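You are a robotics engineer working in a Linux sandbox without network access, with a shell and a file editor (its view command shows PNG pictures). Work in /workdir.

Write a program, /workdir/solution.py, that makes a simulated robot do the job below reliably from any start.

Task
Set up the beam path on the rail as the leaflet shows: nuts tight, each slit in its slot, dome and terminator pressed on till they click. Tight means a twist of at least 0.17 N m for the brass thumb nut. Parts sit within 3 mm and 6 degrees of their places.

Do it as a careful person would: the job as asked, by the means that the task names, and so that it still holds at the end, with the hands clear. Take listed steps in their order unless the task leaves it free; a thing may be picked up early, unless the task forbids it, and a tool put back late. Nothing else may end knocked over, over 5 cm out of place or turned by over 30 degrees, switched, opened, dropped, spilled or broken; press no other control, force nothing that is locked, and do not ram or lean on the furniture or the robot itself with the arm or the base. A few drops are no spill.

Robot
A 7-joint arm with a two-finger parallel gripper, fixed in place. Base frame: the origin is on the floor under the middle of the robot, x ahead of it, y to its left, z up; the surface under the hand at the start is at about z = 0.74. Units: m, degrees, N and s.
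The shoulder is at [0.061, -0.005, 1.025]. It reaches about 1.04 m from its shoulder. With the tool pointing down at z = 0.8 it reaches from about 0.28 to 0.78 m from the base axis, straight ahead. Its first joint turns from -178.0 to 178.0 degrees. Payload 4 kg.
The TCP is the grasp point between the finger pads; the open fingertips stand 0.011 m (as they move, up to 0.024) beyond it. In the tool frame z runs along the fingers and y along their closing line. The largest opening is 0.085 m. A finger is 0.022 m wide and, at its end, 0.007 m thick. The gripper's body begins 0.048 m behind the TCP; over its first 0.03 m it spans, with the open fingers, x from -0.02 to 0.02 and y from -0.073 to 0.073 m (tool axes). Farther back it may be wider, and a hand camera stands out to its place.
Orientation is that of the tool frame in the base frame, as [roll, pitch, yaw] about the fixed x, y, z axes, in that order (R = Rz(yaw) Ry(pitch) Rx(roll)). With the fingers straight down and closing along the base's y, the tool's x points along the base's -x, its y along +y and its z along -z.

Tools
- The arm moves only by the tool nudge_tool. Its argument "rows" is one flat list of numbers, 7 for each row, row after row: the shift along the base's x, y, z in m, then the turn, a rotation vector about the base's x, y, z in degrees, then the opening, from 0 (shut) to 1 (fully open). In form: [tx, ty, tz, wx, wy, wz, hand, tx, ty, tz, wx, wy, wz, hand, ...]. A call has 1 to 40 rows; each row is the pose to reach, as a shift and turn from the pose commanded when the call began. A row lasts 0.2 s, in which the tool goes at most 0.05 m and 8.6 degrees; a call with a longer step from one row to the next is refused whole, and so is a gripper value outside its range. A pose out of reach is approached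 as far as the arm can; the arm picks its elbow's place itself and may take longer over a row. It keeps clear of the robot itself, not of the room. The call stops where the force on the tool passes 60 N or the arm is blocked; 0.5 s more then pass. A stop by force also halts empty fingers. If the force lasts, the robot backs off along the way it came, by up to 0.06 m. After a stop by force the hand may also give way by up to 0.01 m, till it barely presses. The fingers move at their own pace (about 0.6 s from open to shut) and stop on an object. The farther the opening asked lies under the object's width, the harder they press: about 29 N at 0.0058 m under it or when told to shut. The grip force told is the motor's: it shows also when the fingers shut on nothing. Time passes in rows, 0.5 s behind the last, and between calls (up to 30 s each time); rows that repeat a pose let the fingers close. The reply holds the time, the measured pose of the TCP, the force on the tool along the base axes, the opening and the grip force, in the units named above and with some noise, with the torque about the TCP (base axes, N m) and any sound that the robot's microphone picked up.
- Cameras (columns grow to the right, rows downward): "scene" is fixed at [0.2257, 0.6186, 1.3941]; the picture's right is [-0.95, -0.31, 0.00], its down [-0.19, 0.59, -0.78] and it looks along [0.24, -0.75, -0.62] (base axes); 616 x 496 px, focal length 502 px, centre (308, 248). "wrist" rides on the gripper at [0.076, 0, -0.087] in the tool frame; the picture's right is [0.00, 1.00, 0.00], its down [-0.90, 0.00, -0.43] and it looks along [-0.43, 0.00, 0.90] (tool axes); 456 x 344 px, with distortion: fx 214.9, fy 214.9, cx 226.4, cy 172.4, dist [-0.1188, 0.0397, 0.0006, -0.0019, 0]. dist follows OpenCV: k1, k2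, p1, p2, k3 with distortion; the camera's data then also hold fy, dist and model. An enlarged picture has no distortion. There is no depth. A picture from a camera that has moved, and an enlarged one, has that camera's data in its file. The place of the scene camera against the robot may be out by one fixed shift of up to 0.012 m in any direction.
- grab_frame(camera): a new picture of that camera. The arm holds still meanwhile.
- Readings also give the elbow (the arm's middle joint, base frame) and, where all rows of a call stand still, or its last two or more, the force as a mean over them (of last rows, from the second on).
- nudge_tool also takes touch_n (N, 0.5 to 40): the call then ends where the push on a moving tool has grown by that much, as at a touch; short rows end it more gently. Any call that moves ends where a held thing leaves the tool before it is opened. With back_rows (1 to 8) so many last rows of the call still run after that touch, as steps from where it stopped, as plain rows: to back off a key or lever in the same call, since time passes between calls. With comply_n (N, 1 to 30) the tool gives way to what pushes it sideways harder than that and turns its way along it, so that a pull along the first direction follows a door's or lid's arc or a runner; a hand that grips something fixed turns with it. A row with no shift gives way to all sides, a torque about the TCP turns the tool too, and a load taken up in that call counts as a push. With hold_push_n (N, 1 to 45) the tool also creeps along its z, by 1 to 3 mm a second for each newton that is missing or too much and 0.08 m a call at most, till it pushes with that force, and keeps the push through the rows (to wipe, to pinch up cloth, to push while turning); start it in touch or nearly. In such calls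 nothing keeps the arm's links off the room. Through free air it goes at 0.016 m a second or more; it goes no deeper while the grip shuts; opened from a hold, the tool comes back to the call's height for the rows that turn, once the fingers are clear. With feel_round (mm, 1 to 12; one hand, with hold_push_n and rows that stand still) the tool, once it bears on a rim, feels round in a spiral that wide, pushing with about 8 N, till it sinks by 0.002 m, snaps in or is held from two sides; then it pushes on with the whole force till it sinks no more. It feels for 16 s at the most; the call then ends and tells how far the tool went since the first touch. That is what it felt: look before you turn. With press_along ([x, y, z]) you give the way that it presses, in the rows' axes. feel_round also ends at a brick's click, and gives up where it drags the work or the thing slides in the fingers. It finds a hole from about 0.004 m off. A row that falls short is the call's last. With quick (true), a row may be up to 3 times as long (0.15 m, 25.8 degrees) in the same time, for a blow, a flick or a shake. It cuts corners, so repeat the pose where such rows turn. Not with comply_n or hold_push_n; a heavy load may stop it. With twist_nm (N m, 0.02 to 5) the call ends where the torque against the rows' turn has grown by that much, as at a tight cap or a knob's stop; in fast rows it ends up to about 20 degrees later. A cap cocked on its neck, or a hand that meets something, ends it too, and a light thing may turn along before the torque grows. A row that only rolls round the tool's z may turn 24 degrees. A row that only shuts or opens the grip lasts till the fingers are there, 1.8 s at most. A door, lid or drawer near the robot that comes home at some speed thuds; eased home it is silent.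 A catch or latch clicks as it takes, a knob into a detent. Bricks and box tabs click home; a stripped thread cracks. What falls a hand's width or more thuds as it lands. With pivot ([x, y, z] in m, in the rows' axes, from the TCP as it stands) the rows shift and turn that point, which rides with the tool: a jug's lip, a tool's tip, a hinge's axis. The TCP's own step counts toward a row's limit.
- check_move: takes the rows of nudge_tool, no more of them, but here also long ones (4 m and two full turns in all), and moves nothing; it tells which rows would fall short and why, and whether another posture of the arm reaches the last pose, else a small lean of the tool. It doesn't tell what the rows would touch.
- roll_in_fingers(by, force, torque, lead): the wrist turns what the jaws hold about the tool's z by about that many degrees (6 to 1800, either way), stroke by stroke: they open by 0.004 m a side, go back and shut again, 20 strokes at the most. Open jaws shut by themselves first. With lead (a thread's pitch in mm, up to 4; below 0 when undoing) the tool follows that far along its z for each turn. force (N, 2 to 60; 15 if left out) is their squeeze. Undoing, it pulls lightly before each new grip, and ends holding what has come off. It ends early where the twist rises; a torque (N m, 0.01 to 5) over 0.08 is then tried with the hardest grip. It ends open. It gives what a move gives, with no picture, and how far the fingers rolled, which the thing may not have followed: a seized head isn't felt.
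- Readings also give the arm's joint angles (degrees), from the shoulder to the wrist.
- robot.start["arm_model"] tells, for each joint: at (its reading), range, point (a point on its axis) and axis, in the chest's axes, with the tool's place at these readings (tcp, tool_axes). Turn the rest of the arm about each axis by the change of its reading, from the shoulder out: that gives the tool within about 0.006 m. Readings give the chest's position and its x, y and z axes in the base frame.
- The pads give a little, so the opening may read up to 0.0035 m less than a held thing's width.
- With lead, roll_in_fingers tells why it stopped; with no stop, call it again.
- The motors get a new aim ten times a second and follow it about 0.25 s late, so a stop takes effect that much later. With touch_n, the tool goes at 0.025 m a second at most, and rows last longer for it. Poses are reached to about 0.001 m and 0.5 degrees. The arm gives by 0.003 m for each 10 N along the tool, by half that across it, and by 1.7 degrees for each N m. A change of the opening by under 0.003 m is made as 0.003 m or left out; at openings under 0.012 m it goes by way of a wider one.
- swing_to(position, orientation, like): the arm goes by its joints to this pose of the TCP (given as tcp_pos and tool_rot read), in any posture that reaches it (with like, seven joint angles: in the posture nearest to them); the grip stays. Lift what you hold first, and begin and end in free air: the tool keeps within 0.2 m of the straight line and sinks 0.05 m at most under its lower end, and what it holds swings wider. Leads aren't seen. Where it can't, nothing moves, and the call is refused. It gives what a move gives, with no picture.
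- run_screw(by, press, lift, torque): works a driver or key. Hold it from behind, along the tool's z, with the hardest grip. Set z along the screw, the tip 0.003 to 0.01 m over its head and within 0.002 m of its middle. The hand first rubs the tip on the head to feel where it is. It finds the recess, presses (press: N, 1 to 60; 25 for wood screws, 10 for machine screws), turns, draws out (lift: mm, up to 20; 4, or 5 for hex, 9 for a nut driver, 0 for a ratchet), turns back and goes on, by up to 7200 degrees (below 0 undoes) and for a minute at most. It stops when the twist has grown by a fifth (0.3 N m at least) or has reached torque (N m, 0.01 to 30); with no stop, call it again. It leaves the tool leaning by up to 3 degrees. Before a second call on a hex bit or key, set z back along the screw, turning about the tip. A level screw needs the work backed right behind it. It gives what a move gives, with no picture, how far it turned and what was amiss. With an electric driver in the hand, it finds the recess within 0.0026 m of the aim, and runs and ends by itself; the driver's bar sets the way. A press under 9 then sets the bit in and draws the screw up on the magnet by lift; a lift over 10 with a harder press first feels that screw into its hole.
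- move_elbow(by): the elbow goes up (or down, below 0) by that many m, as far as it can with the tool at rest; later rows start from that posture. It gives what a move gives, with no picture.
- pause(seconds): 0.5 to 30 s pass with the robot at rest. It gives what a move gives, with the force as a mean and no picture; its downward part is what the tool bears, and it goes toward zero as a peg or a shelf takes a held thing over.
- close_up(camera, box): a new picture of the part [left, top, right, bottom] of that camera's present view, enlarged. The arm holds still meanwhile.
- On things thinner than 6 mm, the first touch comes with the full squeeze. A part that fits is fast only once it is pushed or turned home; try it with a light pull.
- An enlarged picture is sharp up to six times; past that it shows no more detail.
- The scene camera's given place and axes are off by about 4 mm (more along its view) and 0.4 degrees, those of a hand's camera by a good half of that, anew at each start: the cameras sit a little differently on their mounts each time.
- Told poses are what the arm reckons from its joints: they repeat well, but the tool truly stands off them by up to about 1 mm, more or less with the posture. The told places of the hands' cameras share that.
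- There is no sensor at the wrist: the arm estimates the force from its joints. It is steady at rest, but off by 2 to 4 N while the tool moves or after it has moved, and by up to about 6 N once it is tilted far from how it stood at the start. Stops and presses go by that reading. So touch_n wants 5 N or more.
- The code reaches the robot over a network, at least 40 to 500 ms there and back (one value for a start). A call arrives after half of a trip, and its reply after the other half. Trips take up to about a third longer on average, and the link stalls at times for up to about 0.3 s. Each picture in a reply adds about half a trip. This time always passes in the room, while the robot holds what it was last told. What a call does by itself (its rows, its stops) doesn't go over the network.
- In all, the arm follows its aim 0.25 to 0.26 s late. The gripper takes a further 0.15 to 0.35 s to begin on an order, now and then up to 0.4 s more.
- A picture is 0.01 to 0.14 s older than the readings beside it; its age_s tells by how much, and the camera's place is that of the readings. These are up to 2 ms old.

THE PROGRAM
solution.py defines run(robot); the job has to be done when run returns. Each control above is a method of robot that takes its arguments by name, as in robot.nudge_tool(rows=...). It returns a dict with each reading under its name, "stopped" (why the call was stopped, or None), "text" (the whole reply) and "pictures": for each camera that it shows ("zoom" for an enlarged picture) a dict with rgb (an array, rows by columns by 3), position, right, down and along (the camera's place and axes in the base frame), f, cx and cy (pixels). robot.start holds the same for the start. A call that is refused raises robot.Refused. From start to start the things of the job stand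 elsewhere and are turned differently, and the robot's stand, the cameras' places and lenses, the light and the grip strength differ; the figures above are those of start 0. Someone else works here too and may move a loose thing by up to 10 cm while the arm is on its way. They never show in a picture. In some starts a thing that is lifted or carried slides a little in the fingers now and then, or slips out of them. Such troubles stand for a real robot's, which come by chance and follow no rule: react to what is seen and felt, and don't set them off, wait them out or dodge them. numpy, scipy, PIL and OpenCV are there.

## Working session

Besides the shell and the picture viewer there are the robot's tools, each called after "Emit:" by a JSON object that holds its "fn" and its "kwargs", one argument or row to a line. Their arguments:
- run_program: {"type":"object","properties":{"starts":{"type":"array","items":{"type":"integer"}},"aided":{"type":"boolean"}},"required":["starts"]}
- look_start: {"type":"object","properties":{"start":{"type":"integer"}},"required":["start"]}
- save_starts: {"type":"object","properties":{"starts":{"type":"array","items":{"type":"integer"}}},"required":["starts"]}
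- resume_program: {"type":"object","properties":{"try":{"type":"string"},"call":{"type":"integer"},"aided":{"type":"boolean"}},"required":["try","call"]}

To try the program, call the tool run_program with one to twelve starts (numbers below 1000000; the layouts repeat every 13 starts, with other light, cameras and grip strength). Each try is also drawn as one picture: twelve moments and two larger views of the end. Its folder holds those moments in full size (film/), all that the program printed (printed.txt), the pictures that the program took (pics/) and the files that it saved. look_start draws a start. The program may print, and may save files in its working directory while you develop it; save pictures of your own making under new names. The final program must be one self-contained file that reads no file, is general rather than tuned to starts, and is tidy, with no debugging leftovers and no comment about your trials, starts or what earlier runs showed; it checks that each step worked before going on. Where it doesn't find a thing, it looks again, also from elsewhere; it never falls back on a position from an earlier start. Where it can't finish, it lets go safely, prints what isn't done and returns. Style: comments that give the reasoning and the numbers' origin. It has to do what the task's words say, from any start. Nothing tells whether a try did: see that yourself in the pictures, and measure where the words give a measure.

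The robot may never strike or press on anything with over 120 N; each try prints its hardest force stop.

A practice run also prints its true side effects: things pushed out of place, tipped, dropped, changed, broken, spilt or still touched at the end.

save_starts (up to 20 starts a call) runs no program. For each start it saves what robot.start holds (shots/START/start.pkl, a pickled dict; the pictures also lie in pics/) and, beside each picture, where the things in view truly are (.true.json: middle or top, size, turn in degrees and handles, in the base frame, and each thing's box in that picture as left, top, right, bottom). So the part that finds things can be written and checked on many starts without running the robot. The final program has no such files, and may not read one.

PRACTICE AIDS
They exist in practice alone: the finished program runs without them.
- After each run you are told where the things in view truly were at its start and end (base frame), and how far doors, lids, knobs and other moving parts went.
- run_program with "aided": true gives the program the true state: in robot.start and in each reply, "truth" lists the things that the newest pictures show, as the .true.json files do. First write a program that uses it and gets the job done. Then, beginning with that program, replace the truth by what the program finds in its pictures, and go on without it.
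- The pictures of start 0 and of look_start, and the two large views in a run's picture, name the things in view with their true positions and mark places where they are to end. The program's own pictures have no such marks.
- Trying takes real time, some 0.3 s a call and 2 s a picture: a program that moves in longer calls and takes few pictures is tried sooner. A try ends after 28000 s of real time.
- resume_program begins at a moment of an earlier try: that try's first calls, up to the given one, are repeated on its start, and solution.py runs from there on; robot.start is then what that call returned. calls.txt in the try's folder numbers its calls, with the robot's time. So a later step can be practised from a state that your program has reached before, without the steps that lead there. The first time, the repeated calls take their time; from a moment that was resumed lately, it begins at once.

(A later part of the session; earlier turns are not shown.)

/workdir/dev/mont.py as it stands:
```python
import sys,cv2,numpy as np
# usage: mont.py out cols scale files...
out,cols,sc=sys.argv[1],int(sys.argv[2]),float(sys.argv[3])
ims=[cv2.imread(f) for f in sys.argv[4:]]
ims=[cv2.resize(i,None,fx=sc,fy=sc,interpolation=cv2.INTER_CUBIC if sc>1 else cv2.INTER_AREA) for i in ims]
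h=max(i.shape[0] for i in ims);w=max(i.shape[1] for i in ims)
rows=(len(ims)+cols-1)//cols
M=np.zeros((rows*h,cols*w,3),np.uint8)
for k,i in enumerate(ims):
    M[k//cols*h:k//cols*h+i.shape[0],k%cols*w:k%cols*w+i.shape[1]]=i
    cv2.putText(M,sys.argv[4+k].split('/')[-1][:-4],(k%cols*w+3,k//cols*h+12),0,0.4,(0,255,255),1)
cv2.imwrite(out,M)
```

View /workdir/pics/m.png

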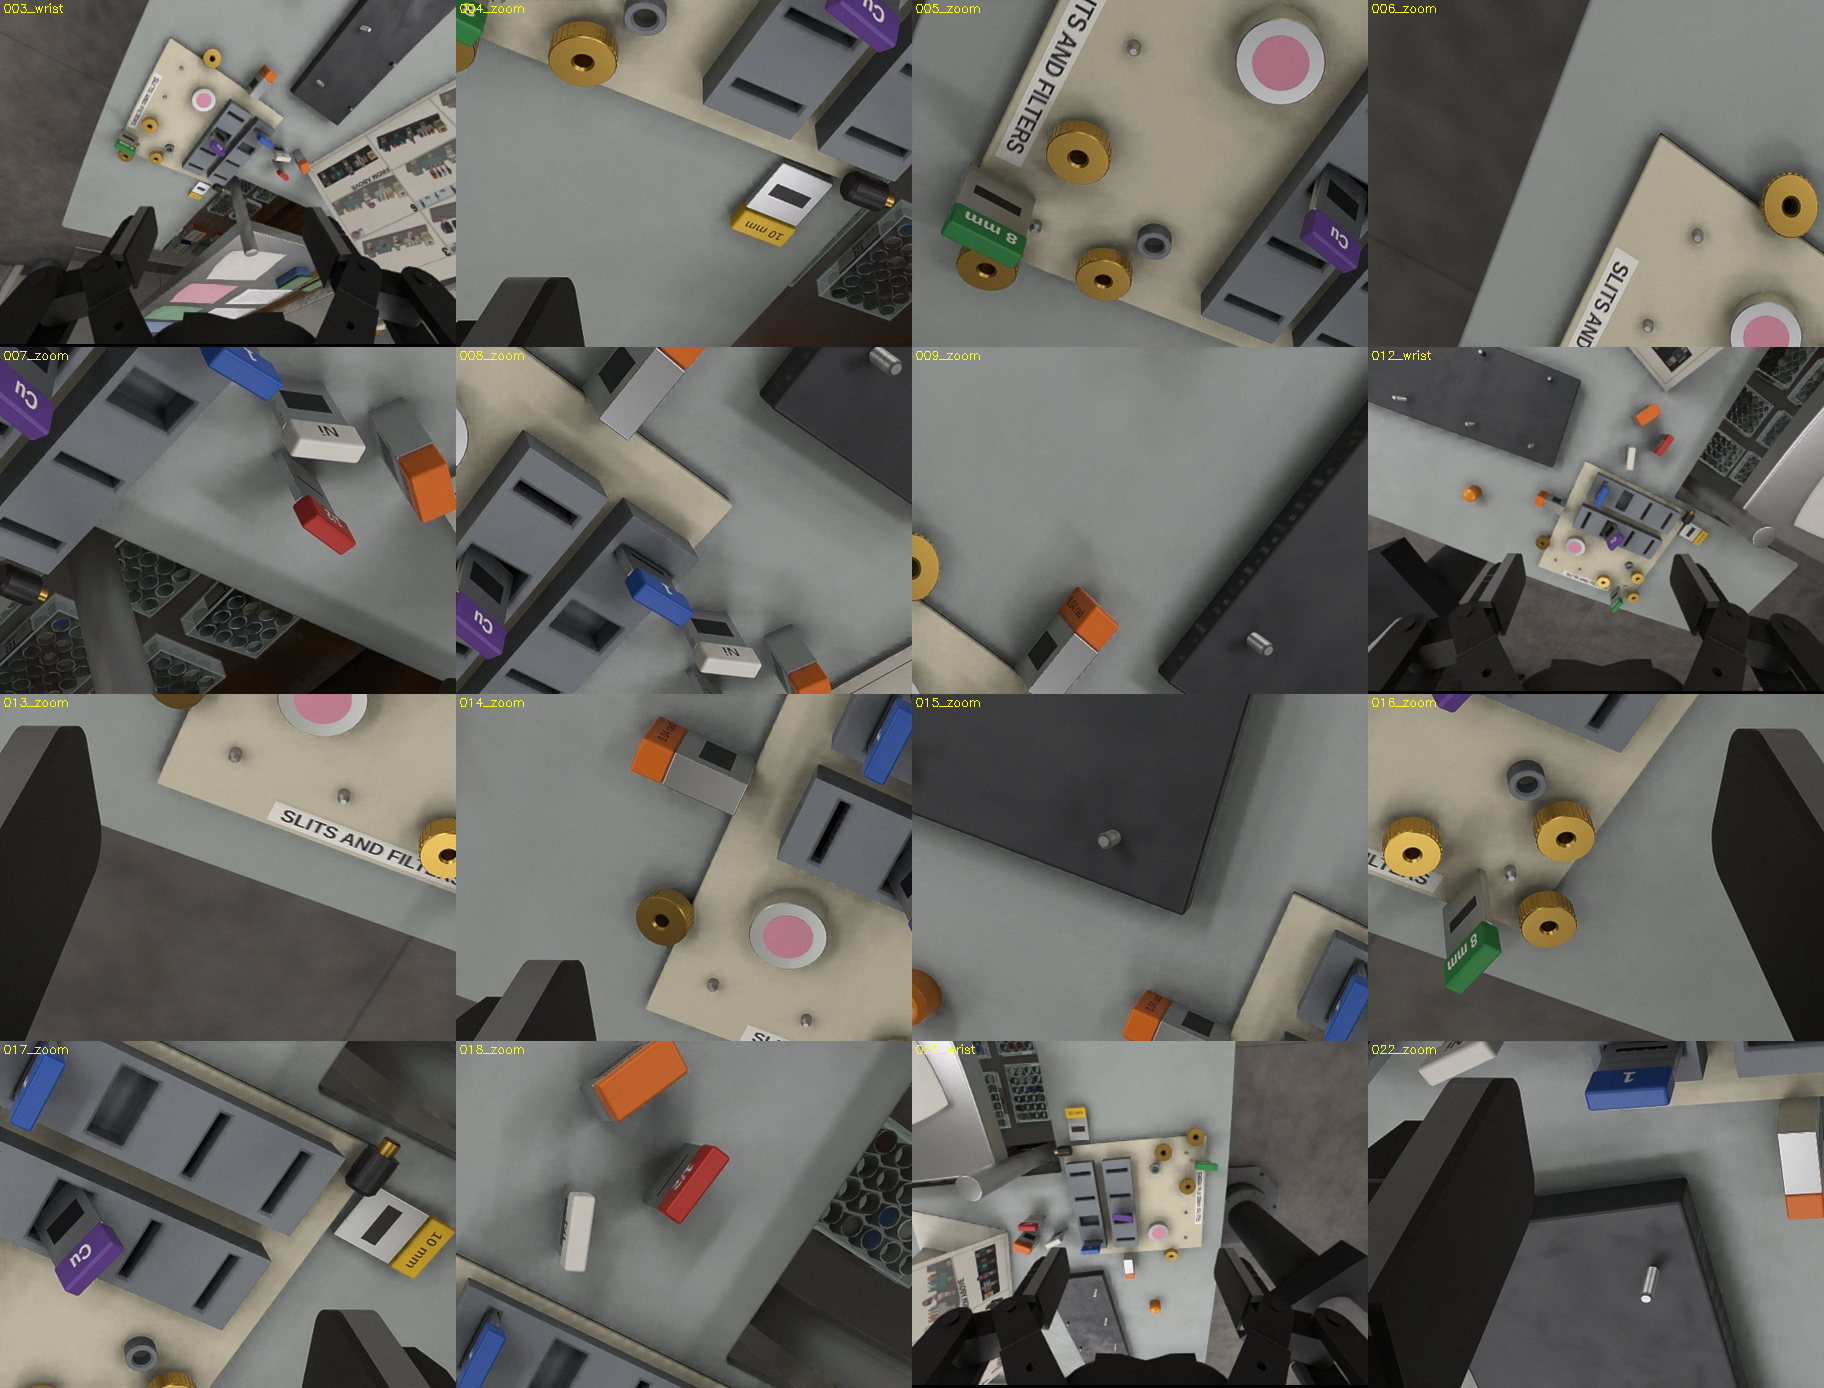

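Emit:
{"fn": "run_program", "kwargs": {
  "starts": [2,3,4,5,6,8,9,10,11,12],
  "aided": true
}}

```text
start 2: the program ran to its end; ended at 37 s after 31 calls; force stops 0; side effects: none; picture: runs/006_start2/film.png
truly, at the start (base frame, m): alignment rail middle [0.504, -0.11, 0.788], turned -92.0 degrees; silver slit holder middle [0.382, 0.267, 0.772], turned -86.0 degrees; sample stage middle [0.399, 0.165, 0.762], turned -86.0 degrees; teal slit holder middle [0.532, 0.279, 0.772], turned -86.0 degrees; strip detector middle [0.539, 0.175, 0.783], turned -86.0 degrees; brass scatter screen middle [0.479, 0.222, 0.774], turned -86.0 degrees; orange foil cassette middle [0.603, -0.416, 0.763], turned -80.0 degrees; red divergence slit middle [0.562, -0.469, 0.763], turned 86.0 degrees; yellow beam mask middle [0.283, -0.357, 0.763], turned 117.0 degrees; blue guard slit middle [0.504, -0.374, 0.771], turned 35.0 degrees; green receiving slit middle [0.383, -0.565, 0.771], turned -66.0 degrees; white beta filter middle [0.549, -0.496, 0.763], turned 78.0 degrees; purple attenuator middle [0.538, -0.432, 0.763], turned 161.0 degrees; orange foil cassette middle [0.427, -0.45, 0.774], turned -90.0 degrees; pink powder mount middle [0.376, -0.387, 0.755], turned 165.0 degrees; brass thumb nut middle [0.293, -0.394, 0.755], turned -85.0 degrees
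truly, at the end (base frame, m): alignment rail middle [0.504, -0.11, 0.788], turned -92.0 degrees; silver slit holder middle [0.382, 0.267, 0.772], turned -86.0 degrees; sample stage middle [0.399, 0.165, 0.762], turned -86.0 degrees; teal slit holder middle [0.532, 0.279, 0.772], turned -86.0 degrees; strip detector middle [0.539, 0.175, 0.783], turned -86.0 degrees; brass scatter screen middle [0.479, 0.222, 0.774], turned -86.0 degrees; orange foil cassette middle [0.603, -0.416, 0.763], turned -80.0 degrees; red divergence slit middle [0.562, -0.469, 0.763], turned 86.0 degrees; yellow beam mask middle [0.283, -0.357, 0.763], turned 117.0 degrees; blue guard slit middle [0.504, -0.374, 0.771], turned 35.0 degrees; green receiving slit middle [0.383, -0.565, 0.771], turned -66.0 degrees; white beta filter middle [0.549, -0.496, 0.763], turned 78.0 degrees; purple attenuator middle [0.538, -0.432, 0.763], turned 161.0 degrees; orange foil cassette middle [0.427, -0.45, 0.774], turned -90.0 degrees; pink powder mount middle [0.376, -0.387, 0.755], turned 165.0 degrees; brass thumb nut middle [0.293, -0.394, 0.755], turned -85.0 degrees
layout 2

start 3: the program ran to its end; ended at 45 s after 31 calls; force stops 0; side effects: none; picture: runs/006_start3/film.png
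truly, at the start (base frame, m): alignment rail middle [0.56, -0.165, 0.788], turned -88.0 degrees; silver slit holder middle [0.445, 0.219, 0.772], turned -93.0 degrees; sample stage middle [0.448, 0.116, 0.762], turned -93.0 degrees; teal slit holder middle [0.595, 0.21, 0.772], turned -93.0 degrees; strip detector middle [0.588, 0.106, 0.783], turned -93.0 degrees; brass scatter screen middle [0.534, 0.162, 0.774], turned -93.0 degrees; orange foil cassette middle [0.533, -0.5, 0.774], turned -90.0 degrees; red divergence slit middle [0.641, -0.467, 0.763], turned -22.0 degrees; yellow beam mask middle [0.326, -0.503, 0.763], turned -170.0 degrees; blue guard slit middle [0.625, -0.519, 0.763], turned -164.0 degrees; green receiving slit middle [0.37, -0.407, 0.763], turned -71.0 degrees; white beta filter middle [0.526, -0.401, 0.758], turned 92.0 degrees; purple attenuator middle [0.477, -0.54, 0.774], turned -90.0 degrees; orange foil cassette middle [0.588, -0.507, 0.763], turned -102.0 degrees; pink powder mount middle [0.45, -0.363, 0.747], turned -122.0 degrees; brass thumb nut middle [0.371, -0.445, 0.755], turned 90.0 degrees
truly, at the end (base frame, m): alignment rail middle [0.56, -0.165, 0.788], turned -88.0 degrees; silver slit holder middle [0.445, 0.219, 0.772], turned -93.0 degrees; sample stage middle [0.448, 0.116, 0.762], turned -93.0 degrees; teal slit holder middle [0.595, 0.21, 0.772], turned -93.0 degrees; strip detector middle [0.588, 0.106, 0.783], turned -93.0 degrees; brass scatter screen middle [0.534, 0.162, 0.774], turned -93.0 degrees; orange foil cassette middle [0.533, -0.5, 0.774], turned -90.0 degrees; red divergence slit middle [0.641, -0.467, 0.763], turned -22.0 degrees; yellow beam mask middle [0.326, -0.503, 0.763], turned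 -170.0 degrees; blue guard slit middle [0.625, -0.519, 0.763], turned -164.0 degrees; green receiving slit middle [0.37, -0.407, 0.763], turned -71.0 degrees; white beta filter middle [0.526, -0.401, 0.758], turned 92.0 degrees; purple attenuator middle [0.477, -0.54, 0.774], turned -90.0 degrees; orange foil cassette middle [0.588, -0.507, 0.763], turned -102.0 degrees; pink powder mount middle [0.45, -0.363, 0.747], turned -122.0 degrees; brass thumb nut middle [0.371, -0.445, 0.755], turned 90.0 degrees
layout 3

start 4: the program ran to its end; ended at 37 s after 31 calls; force stops 0; side effects: none; picture: runs/006_start4/film.png
truly, at the start (base frame, m): alignment rail middle [0.598, -0.056, 0.788], turned -91.0 degrees; silver slit holder middle [0.497, 0.316, 0.772], turned -91.0 degrees; sample stage middle [0.505, 0.213, 0.762], turned -91.0 degrees; teal slit holder middle [0.647, 0.314, 0.772], turned -91.0 degrees; strip detector middle [0.646, 0.21, 0.783], turned -91.0 degrees; brass scatter screen middle [0.589, 0.263, 0.774], turned -91.0 degrees; orange foil cassette middle [0.583, -0.4, 0.774], turned -90.0 degrees; red divergence slit middle [0.628, -0.364, 0.763], turned -124.0 degrees; yellow beam mask middle [0.516, -0.514, 0.771], turned -149.0 degrees; blue guard slit middle [0.684, -0.37, 0.763], turned -53.0 degrees; green receiving slit middle [0.487, -0.558, 0.755], turned 34.0 degrees; white beta filter middle [0.658, -0.443, 0.763], turned 164.0 degrees; purple attenuator middle [0.527, -0.44, 0.774], turned -90.0 degrees; orange foil cassette middle [0.602, -0.298, 0.755], turned -91.0 degrees; pink powder mount middle [0.49, -0.189, 0.747], turned 69.0 degrees; brass thumb nut middle [0.385, -0.322, 0.751], turned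 -168.0 degrees
truly, at the end (base frame, m): alignment rail middle [0.598, -0.056, 0.788], turned -91.0 degrees; silver slit holder middle [0.497, 0.316, 0.772], turned -91.0 degrees; sample stage middle [0.505, 0.213, 0.762], turned -91.0 degrees; teal slit holder middle [0.647, 0.314, 0.772], turned -91.0 degrees; strip detector middle [0.646, 0.21, 0.783], turned -91.0 degrees; brass scatter screen middle [0.589, 0.263, 0.774], turned -91.0 degrees; orange foil cassette middle [0.583, -0.4, 0.774], turned -90.0 degrees; red divergence slit middle [0.628, -0.364, 0.763], turned -124.0 degrees; yellow beam mask middle [0.516, -0.514, 0.771], turned -149.0 degrees; blue guard slit middle [0.684, -0.37, 0.763], turned -53.0 degrees; green receiving slit middle [0.487, -0.558, 0.755], turned 34.0 degrees; white beta filter middle [0.658, -0.443, 0.763], turned 164.0 degrees; purple attenuator middle [0.527, -0.44, 0.774], turned -90.0 degrees; orange foil cassette middle [0.602, -0.298, 0.755], turned -91.0 degrees; pink powder mount middle [0.49, -0.189, 0.747], turned 69.0 degrees; brass thumb nut middle [0.385, -0.322, 0.751], turned -168.0 degrees
layout 4

start 5: the program ran to its end; ended at 32 s after 31 calls; force stops 0; side effects: none; picture: runs/006_start5/film.png
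truly, at the start (base frame, m): alignment rail middle [0.533, -0.197, 0.788], turned 146.0 degrees; silver slit holder middle [0.431, 0.207, 0.772], turned -88.0 degrees; sample stage middle [0.475, 0.063, 0.761], turned 168.0 degrees; teal slit holder middle [0.581, 0.213, 0.772], turned -88.0 degrees; strip detector middle [0.585, 0.109, 0.783], turned -88.0 degrees; brass scatter screen middle [0.526, 0.159, 0.774], turned -88.0 degrees; orange foil cassette middle [0.527, -0.425, 0.771], turned 72.0 degrees; red divergence slit middle [0.586, -0.463, 0.763], turned -18.0 degrees; yellow beam mask middle [0.487, -0.632, 0.763], turned -67.0 degrees; blue guard slit middle [0.483, -0.423, 0.771], turned 117.0 degrees; green receiving slit middle [0.477, -0.58, 0.774], turned -90.0 degrees; white beta filter middle [0.622, -0.528, 0.763], turned -106.0 degrees; purple attenuator middle [0.477, -0.54, 0.774], turned -90.0 degrees; orange foil cassette middle [0.477, -0.5, 0.774], turned -90.0 degrees; pink powder mount middle [0.42, -0.465, 0.755], turned -90.0 degrees; brass thumb nut middle [0.424, -0.629, 0.749], turned -141.0 degrees
truly, at the end (base frame, m): alignment rail middle [0.533, -0.197, 0.788], turned 146.0 degrees; silver slit holder middle [0.431, 0.207, 0.772], turned -88.0 degrees; sample stage middle [0.475, 0.063, 0.761], turned 168.0 degrees; teal slit holder middle [0.581, 0.213, 0.772], turned -88.0 degrees; strip detector middle [0.585, 0.109, 0.783], turned -88.0 degrees; brass scatter screen middle [0.526, 0.159, 0.774], turned -88.0 degrees; orange foil cassette middle [0.527, -0.425, 0.771], turned 72.0 degrees; red divergence slit middle [0.586, -0.463, 0.763], turned -18.0 degrees; yellow beam mask middle [0.487, -0.632, 0.763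], turned -67.0 degrees; blue guard slit middle [0.483, -0.423, 0.771], turned 117.0 degrees; green receiving slit middle [0.477, -0.58, 0.774], turned -90.0 degrees; white beta filter middle [0.622, -0.528, 0.763], turned -106.0 degrees; purple attenuator middle [0.477, -0.54, 0.774], turned -90.0 degrees; orange foil cassette middle [0.477, -0.5, 0.774], turned -90.0 degrees; pink powder mount middle [0.42, -0.465, 0.755], turned -90.0 degrees; brass thumb nut middle [0.424, -0.629, 0.749], turned -141.0 degrees
layout 5

start 6: the program ran to its end; ended at 50 s after 31 calls; force stops 0; side effects: none; picture: runs/006_start6/film.png
truly, at the start (base frame, m): alignment rail middle [0.554, -0.159, 0.788], turned -88.0 degrees; silver slit holder middle [0.43, 0.21, 0.772], turned -90.0 degrees; sample stage middle [0.439, -0.03, 0.754], turned -3.0 degrees; teal slit holder middle [0.58, 0.21, 0.772], turned -90.0 degrees; strip detector middle [0.58, 0.106, 0.783], turned -90.0 degrees; brass scatter screen middle [0.523, 0.158, 0.774], turned -90.0 degrees; orange foil cassette middle [0.61, -0.475, 0.763], turned -19.0 degrees; red divergence slit middle [0.533, -0.54, 0.774], turned -90.0 degrees; yellow beam mask middle [0.396, -0.555, 0.771], turned 155.0 degrees; blue guard slit middle [0.533, -0.46, 0.774], turned -90.0 degrees; green receiving slit middle [0.543, -0.603, 0.771], turned 89.0 degrees; white beta filter middle [0.619, -0.524, 0.763], turned -154.0 degrees; purple attenuator middle [0.479, -0.375, 0.744], turned -79.0 degrees; orange foil cassette middle [0.582, -0.541, 0.763], turned -17.0 degrees; pink powder mount middle [0.42, -0.465, 0.755], turned -90.0 degrees; brass thumb nut middle [0.342, -0.427, 0.755], turned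 -76.0 degrees
truly, at the end (base frame, m): alignment rail middle [0.554, -0.159, 0.788], turned -88.0 degrees; silver slit holder middle [0.43, 0.21, 0.772], turned -90.0 degrees; sample stage middle [0.439, -0.03, 0.754], turned -3.0 degrees; teal slit holder middle [0.58, 0.21, 0.772], turned -90.0 degrees; strip detector middle [0.58, 0.106, 0.783], turned -90.0 degrees; brass scatter screen middle [0.523, 0.158, 0.774], turned -90.0 degrees; orange foil cassette middle [0.61, -0.475, 0.763], turned -19.0 degrees; red divergence slit middle [0.533, -0.54, 0.774], turned -90.0 degrees; yellow beam mask middle [0.396, -0.555, 0.771], turned 155.0 degrees; blue guard slit middle [0.533, -0.46, 0.774], turned -90.0 degrees; green receiving slit middle [0.543, -0.603, 0.771], turned 89.0 degrees; white beta filter middle [0.619, -0.524, 0.763], turned -154.0 degrees; purple attenuator middle [0.479, -0.375, 0.744], turned -79.0 degrees; orange foil cassette middle [0.582, -0.541, 0.763], turned -17.0 degrees; pink powder mount middle [0.42, -0.465, 0.755], turned -90.0 degrees; brass thumb nut middle [0.342, -0.427, 0.755], turned -76.0 degrees
layout 6

start 8: the program ran to its end; ended at 46 s after 31 calls; force stops 0; side effects: none; picture: runs/006_start8/film.png
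truly, at the start (base frame, m): alignment rail middle [0.677, -0.108, 0.788], turned -89.0 degrees; silver slit holder middle [0.524, 0.276, 0.772], turned -90.0 degrees; sample stage middle [0.533, 0.173, 0.762], turned -90.0 degrees; teal slit holder middle [0.674, 0.275, 0.772], turned -90.0 degrees; strip detector middle [0.674, 0.171, 0.783], turned -90.0 degrees; brass scatter screen middle [0.617, 0.224, 0.774], turned -90.0 degrees; orange foil cassette middle [0.579, -0.337, 0.755], turned 156.0 degrees; red divergence slit middle [0.638, -0.372, 0.771], turned 87.0 degrees; yellow beam mask middle [0.496, -0.527, 0.771], turned -100.0 degrees; blue guard slit middle [0.743, -0.442, 0.763], turned 71.0 degrees; green receiving slit middle [0.591, -0.601, 0.744], turned -90.0 degrees; white beta filter middle [0.709, -0.45, 0.763], turned 179.0 degrees; purple attenuator middle [0.672, -0.498, 0.763], turned 167.0 degrees; orange foil cassette middle [0.577, -0.45, 0.774], turned -90.0 degrees; pink powder mount middle [0.52, -0.415, 0.755], turned -90.0 degrees; brass thumb nut middle [0.454, -0.378, 0.755], turned 90.0 degrees
truly, at the end (base frame, m): alignment rail middle [0.677, -0.108, 0.788], turned -89.0 degrees; silver slit holder middle [0.524, 0.276, 0.772], turned -90.0 degrees; sample stage middle [0.533, 0.173, 0.762], turned -90.0 degrees; teal slit holder middle [0.674, 0.275, 0.772], turned -90.0 degrees; strip detector middle [0.674, 0.171, 0.783], turned -90.0 degrees; brass scatter screen middle [0.617, 0.224, 0.774], turned -90.0 degrees; orange foil cassette middle [0.579, -0.337, 0.755], turned 156.0 degrees; red divergence slit middle [0.638, -0.372, 0.771], turned 87.0 degrees; yellow beam mask middle [0.496, -0.527, 0.771],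 turned -100.0 degrees; blue guard slit middle [0.743, -0.442, 0.763], turned 71.0 degrees; green receiving slit middle [0.591, -0.601, 0.744], turned -90.0 degrees; white beta filter middle [0.709, -0.45, 0.763], turned 179.0 degrees; purple attenuator middle [0.672, -0.498, 0.763], turned 167.0 degrees; orange foil cassette middle [0.577, -0.45, 0.774], turned -90.0 degrees; pink powder mount middle [0.52, -0.415, 0.755], turned -90.0 degrees; brass thumb nut middle [0.454, -0.378, 0.755], turned 90.0 degrees
layout 8

start 9: the program ran to its end; ended at 42 s after 31 calls; force stops 0; side effects: none; picture: runs/006_start9/film.png
truly, at the start (base frame, m): alignment rail middle [0.54, -0.17, 0.788], turned -90.0 degrees; silver slit holder middle [0.45, 0.221, 0.772], turned -93.0 degrees; sample stage middle [0.453, 0.118, 0.762], turned -93.0 degrees; teal slit holder middle [0.599, 0.213, 0.772], turned -93.0 degrees; strip detector middle [0.594, 0.109, 0.783], turned -93.0 degrees; brass scatter screen middle [0.539, 0.164, 0.774], turned -93.0 degrees; orange foil cassette middle [0.591, -0.524, 0.763], turned -5.0 degrees; red divergence slit middle [0.555, -0.475, 0.77], turned 0.0 degrees; yellow beam mask middle [0.533, -0.58, 0.774], turned -90.0 degrees; blue guard slit middle [0.521, -0.405, 0.766], turned -180.0 degrees; green receiving slit middle [0.367, -0.488, 0.771], turned -8.0 degrees; white beta filter middle [0.623, -0.482, 0.763], turned -99.0 degrees; purple attenuator middle [0.566, -0.414, 0.763], turned 83.0 degrees; orange foil cassette middle [0.477, -0.5, 0.774], turned -90.0 degrees; pink powder mount middle [0.359, -0.271, 0.747], turned 127.0 degrees; brass thumb nut middle [0.332, -0.468, 0.749], turned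 -137.0 degrees
truly, at the end (base frame, m): alignment rail middle [0.54, -0.17, 0.788], turned -90.0 degrees; silver slit holder middle [0.45, 0.221, 0.772], turned -93.0 degrees; sample stage middle [0.453, 0.118, 0.762], turned -93.0 degrees; teal slit holder middle [0.599, 0.213, 0.772], turned -93.0 degrees; strip detector middle [0.594, 0.109, 0.783], turned -93.0 degrees; brass scatter screen middle [0.539, 0.164, 0.774], turned -93.0 degrees; orange foil cassette middle [0.591, -0.524, 0.763], turned -5.0 degrees; red divergence slit middle [0.555, -0.475, 0.77], turned 0.0 degrees; yellow beam mask middle [0.533, -0.58, 0.774], turned -90.0 degrees; blue guard slit middle [0.521, -0.405, 0.766], turned -180.0 degrees; green receiving slit middle [0.367, -0.488, 0.771], turned -8.0 degrees; white beta filter middle [0.623, -0.482, 0.763], turned -99.0 degrees; purple attenuator middle [0.566, -0.414, 0.763], turned 83.0 degrees; orange foil cassette middle [0.477, -0.5, 0.774], turned -90.0 degrees; pink powder mount middle [0.359, -0.271, 0.747], turned 127.0 degrees; brass thumb nut middle [0.332, -0.468, 0.749], turned -137.0 degrees
layout 9

start 10: the program ran to its end; ended at 37 s after 31 calls; force stops 0; side effects: none; picture: runs/006_start10/film.png
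truly, at the start (base frame, m): alignment rail middle [0.504, -0.112, 0.788], turned -92.0 degrees; silver slit holder middle [0.394, 0.271, 0.772], turned -93.0 degrees; sample stage middle [0.398, 0.168, 0.762], turned -93.0 degrees; teal slit holder middle [0.544, 0.264, 0.772], turned -93.0 degrees; strip detector middle [0.539, 0.16, 0.783], turned -93.0 degrees; brass scatter screen middle [0.484, 0.215, 0.774], turned -93.0 degrees; orange foil cassette middle [0.501, -0.348, 0.763], turned 88.0 degrees; red divergence slit middle [0.536, -0.403, 0.763], turned -84.0 degrees; yellow beam mask middle [0.451, -0.567, 0.771], turned -11.0 degrees; blue guard slit middle [0.577, -0.492, 0.763], turned -68.0 degrees; green receiving slit middle [0.329, -0.328, 0.744], turned 114.0 degrees; white beta filter middle [0.525, -0.488, 0.763], turned 24.0 degrees; purple attenuator middle [0.58, -0.418, 0.763], turned -171.0 degrees; orange foil cassette middle [0.427, -0.45, 0.774], turned -90.0 degrees; pink powder mount middle [0.382, -0.398, 0.755], turned -1.0 degrees; brass thumb nut middle [0.277, -0.487, 0.747], turned 69.0 degrees
truly, at the end (base frame, m): alignment rail middle [0.504, -0.112, 0.788], turned -92.0 degrees; silver slit holder middle [0.394, 0.271, 0.772], turned -93.0 degrees; sample stage middle [0.398, 0.168, 0.762], turned -93.0 degrees; teal slit holder middle [0.544, 0.264, 0.772], turned -93.0 degrees; strip detector middle [0.539, 0.16, 0.783], turned -93.0 degrees; brass scatter screen middle [0.484, 0.215, 0.774], turned -93.0 degrees; orange foil cassette middle [0.501, -0.348, 0.763], turned 88.0 degrees; red divergence slit middle [0.536, -0.403, 0.763], turned -84.0 degrees; yellow beam mask middle [0.451, -0.567, 0.771], turned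 -11.0 degrees; blue guard slit middle [0.577, -0.492, 0.763], turned -68.0 degrees; green receiving slit middle [0.329, -0.328, 0.744], turned 114.0 degrees; white beta filter middle [0.525, -0.488, 0.763], turned 24.0 degrees; purple attenuator middle [0.58, -0.418, 0.763], turned -171.0 degrees; orange foil cassette middle [0.427, -0.45, 0.774], turned -90.0 degrees; pink powder mount middle [0.382, -0.398, 0.755], turned -1.0 degrees; brass thumb nut middle [0.277, -0.487, 0.747], turned 69.0 degrees
layout 10

start 11: the program ran to its end; ended at 38 s after 31 calls; force stops 0; side effects: none; picture: runs/006_start11/film.png
truly, at the start (base frame, m): alignment rail middle [0.521, -0.165, 0.788], turned -95.0 degrees; silver slit holder middle [0.399, 0.229, 0.772], turned -90.0 degrees; sample stage middle [0.408, 0.126, 0.762], turned -90.0 degrees; teal slit holder middle [0.549, 0.229, 0.772], turned -90.0 degrees; strip detector middle [0.549, 0.125, 0.783], turned -90.0 degrees; brass scatter screen middle [0.492, 0.177, 0.774], turned -90.0 degrees; orange foil cassette middle [0.557, -0.46, 0.763], turned 146.0 degrees; red divergence slit middle [0.483, -0.54, 0.774], turned -90.0 degrees; yellow beam mask middle [0.455, -0.604, 0.77], turned -152.0 degrees; blue guard slit middle [0.483, -0.46, 0.774], turned -90.0 degrees; green receiving slit middle [0.387, -0.615, 0.771], turned 27.0 degrees; white beta filter middle [0.558, -0.529, 0.763], turned 146.0 degrees; purple attenuator middle [0.428, -0.435, 0.771], turned -88.0 degrees; orange foil cassette middle [0.52, -0.526, 0.763], turned 176.0 degrees; pink powder mount middle [0.391, -0.356, 0.747], turned -95.0 degrees; brass thumb nut middle [0.302, -0.411, 0.749], turned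 0.0 degrees
truly, at the end (base frame, m): alignment rail middle [0.521, -0.165, 0.788], turned -95.0 degrees; silver slit holder middle [0.399, 0.229, 0.772], turned -90.0 degrees; sample stage middle [0.408, 0.126, 0.762], turned -90.0 degrees; teal slit holder middle [0.549, 0.229, 0.772], turned -90.0 degrees; strip detector middle [0.549, 0.125, 0.783], turned -90.0 degrees; brass scatter screen middle [0.492, 0.177, 0.774], turned -90.0 degrees; orange foil cassette middle [0.557, -0.46, 0.763], turned 146.0 degrees; red divergence slit middle [0.483, -0.54, 0.774], turned -90.0 degrees; yellow beam mask middle [0.455, -0.604, 0.77], turned -152.0 degrees; blue guard slit middle [0.483, -0.46, 0.774], turned -90.0 degrees; green receiving slit middle [0.387, -0.615, 0.771], turned 27.0 degrees; white beta filter middle [0.558, -0.529, 0.763], turned 146.0 degrees; purple attenuator middle [0.428, -0.435, 0.771], turned -88.0 degrees; orange foil cassette middle [0.52, -0.526, 0.763], turned 176.0 degrees; pink powder mount middle [0.391, -0.356, 0.747], turned -95.0 degrees; brass thumb nut middle [0.302, -0.411, 0.749], turned 0.0 degrees
layout 11

start 12: the program ran to its end; ended at 44 s after 31 calls; force stops 0; side effects: none; picture: runs/006_start12/film.png
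truly, at the start (base frame, m): alignment rail middle [0.429, -0.159, 0.788], turned -86.0 degrees; silver slit holder middle [0.338, 0.215, 0.772], turned -91.0 degrees; sample stage middle [0.345, 0.112, 0.762], turned -91.0 degrees; teal slit holder middle [0.488, 0.213, 0.772], turned -91.0 degrees; strip detector middle [0.486, 0.109, 0.783], turned -91.0 degrees; brass scatter screen middle [0.43, 0.162, 0.774], turned -91.0 degrees; orange foil cassette middle [0.497, -0.484, 0.748], turned 173.0 degrees; red divergence slit middle [0.509, -0.43, 0.744], turned -45.0 degrees; yellow beam mask middle [0.336, -0.616, 0.771], turned 12.0 degrees; blue guard slit middle [0.521, -0.551, 0.763], turned 63.0 degrees; green receiving slit middle [0.402, -0.614, 0.771], turned -37.0 degrees; white beta filter middle [0.405, -0.521, 0.771], turned 174.0 degrees; purple attenuator middle [0.537, -0.488, 0.744], turned -91.0 degrees; orange foil cassette middle [0.483, -0.457, 0.763], turned -80.0 degrees; pink powder mount middle [0.324, -0.444, 0.755], turned 15.0 degrees; brass thumb nut middle [0.271, -0.445, 0.755], turned 90.0 degrees
truly, at the end (base frame, m): alignment rail middle [0.429, -0.159, 0.788], turned -86.0 degrees; silver slit holder middle [0.338, 0.215, 0.772], turned -91.0 degrees; sample stage middle [0.345, 0.112, 0.762], turned -91.0 degrees; teal slit holder middle [0.488, 0.213, 0.772], turned -91.0 degrees; strip detector middle [0.486, 0.109, 0.783], turned -91.0 degrees; brass scatter screen middle [0.43, 0.162, 0.774], turned -91.0 degrees; orange foil cassette middle [0.497, -0.484, 0.748], turned 173.0 degrees; red divergence slit middle [0.509, -0.43, 0.744], turned -45.0 degrees; yellow beam mask middle [0.336, -0.616, 0.771], turned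 12.0 degrees; blue guard slit middle [0.521, -0.551, 0.763], turned 63.0 degrees; green receiving slit middle [0.402, -0.614, 0.771], turned -37.0 degrees; white beta filter middle [0.405, -0.521, 0.771], turned 174.0 degrees; purple attenuator middle [0.537, -0.488, 0.744], turned -91.0 degrees; orange foil cassette middle [0.483, -0.457, 0.763], turned -80.0 degrees; pink powder mount middle [0.324, -0.444, 0.755], turned 15.0 degrees; brass thumb nut middle [0.271, -0.445, 0.755], turned 90.0 degrees
layout 12
```

```bash
cd /workdir; F=""; for d in runs/005_start0 runs/005_start1 runs/006_start2 runs/006_start3 runs/006_start4 runs/006_start5 runs/006_start6 runs/005_start7 runs/006_start8 runs/006_start9 runs/006_start10 runs/006_start11 runs/006_start12; do F="$F $(ls $d/pics/*zoom.png | tail -2 | head -1)"; G="$G $(ls $d/pics/*zoom.png | tail -1)"; done; python dev/mont.py pics/m0.png 3 1 $(echo $F | cut -d' ' -f2-7);  python dev/mont.py pics/m1.png 3 1 $(echo $F | cut -d' ' -f8-13); python dev/mont.py pics/m2.png 3 1 $(echo $G | cut -d' ' -f2,4,7,9,11,13)
```

```text
(no output)
```

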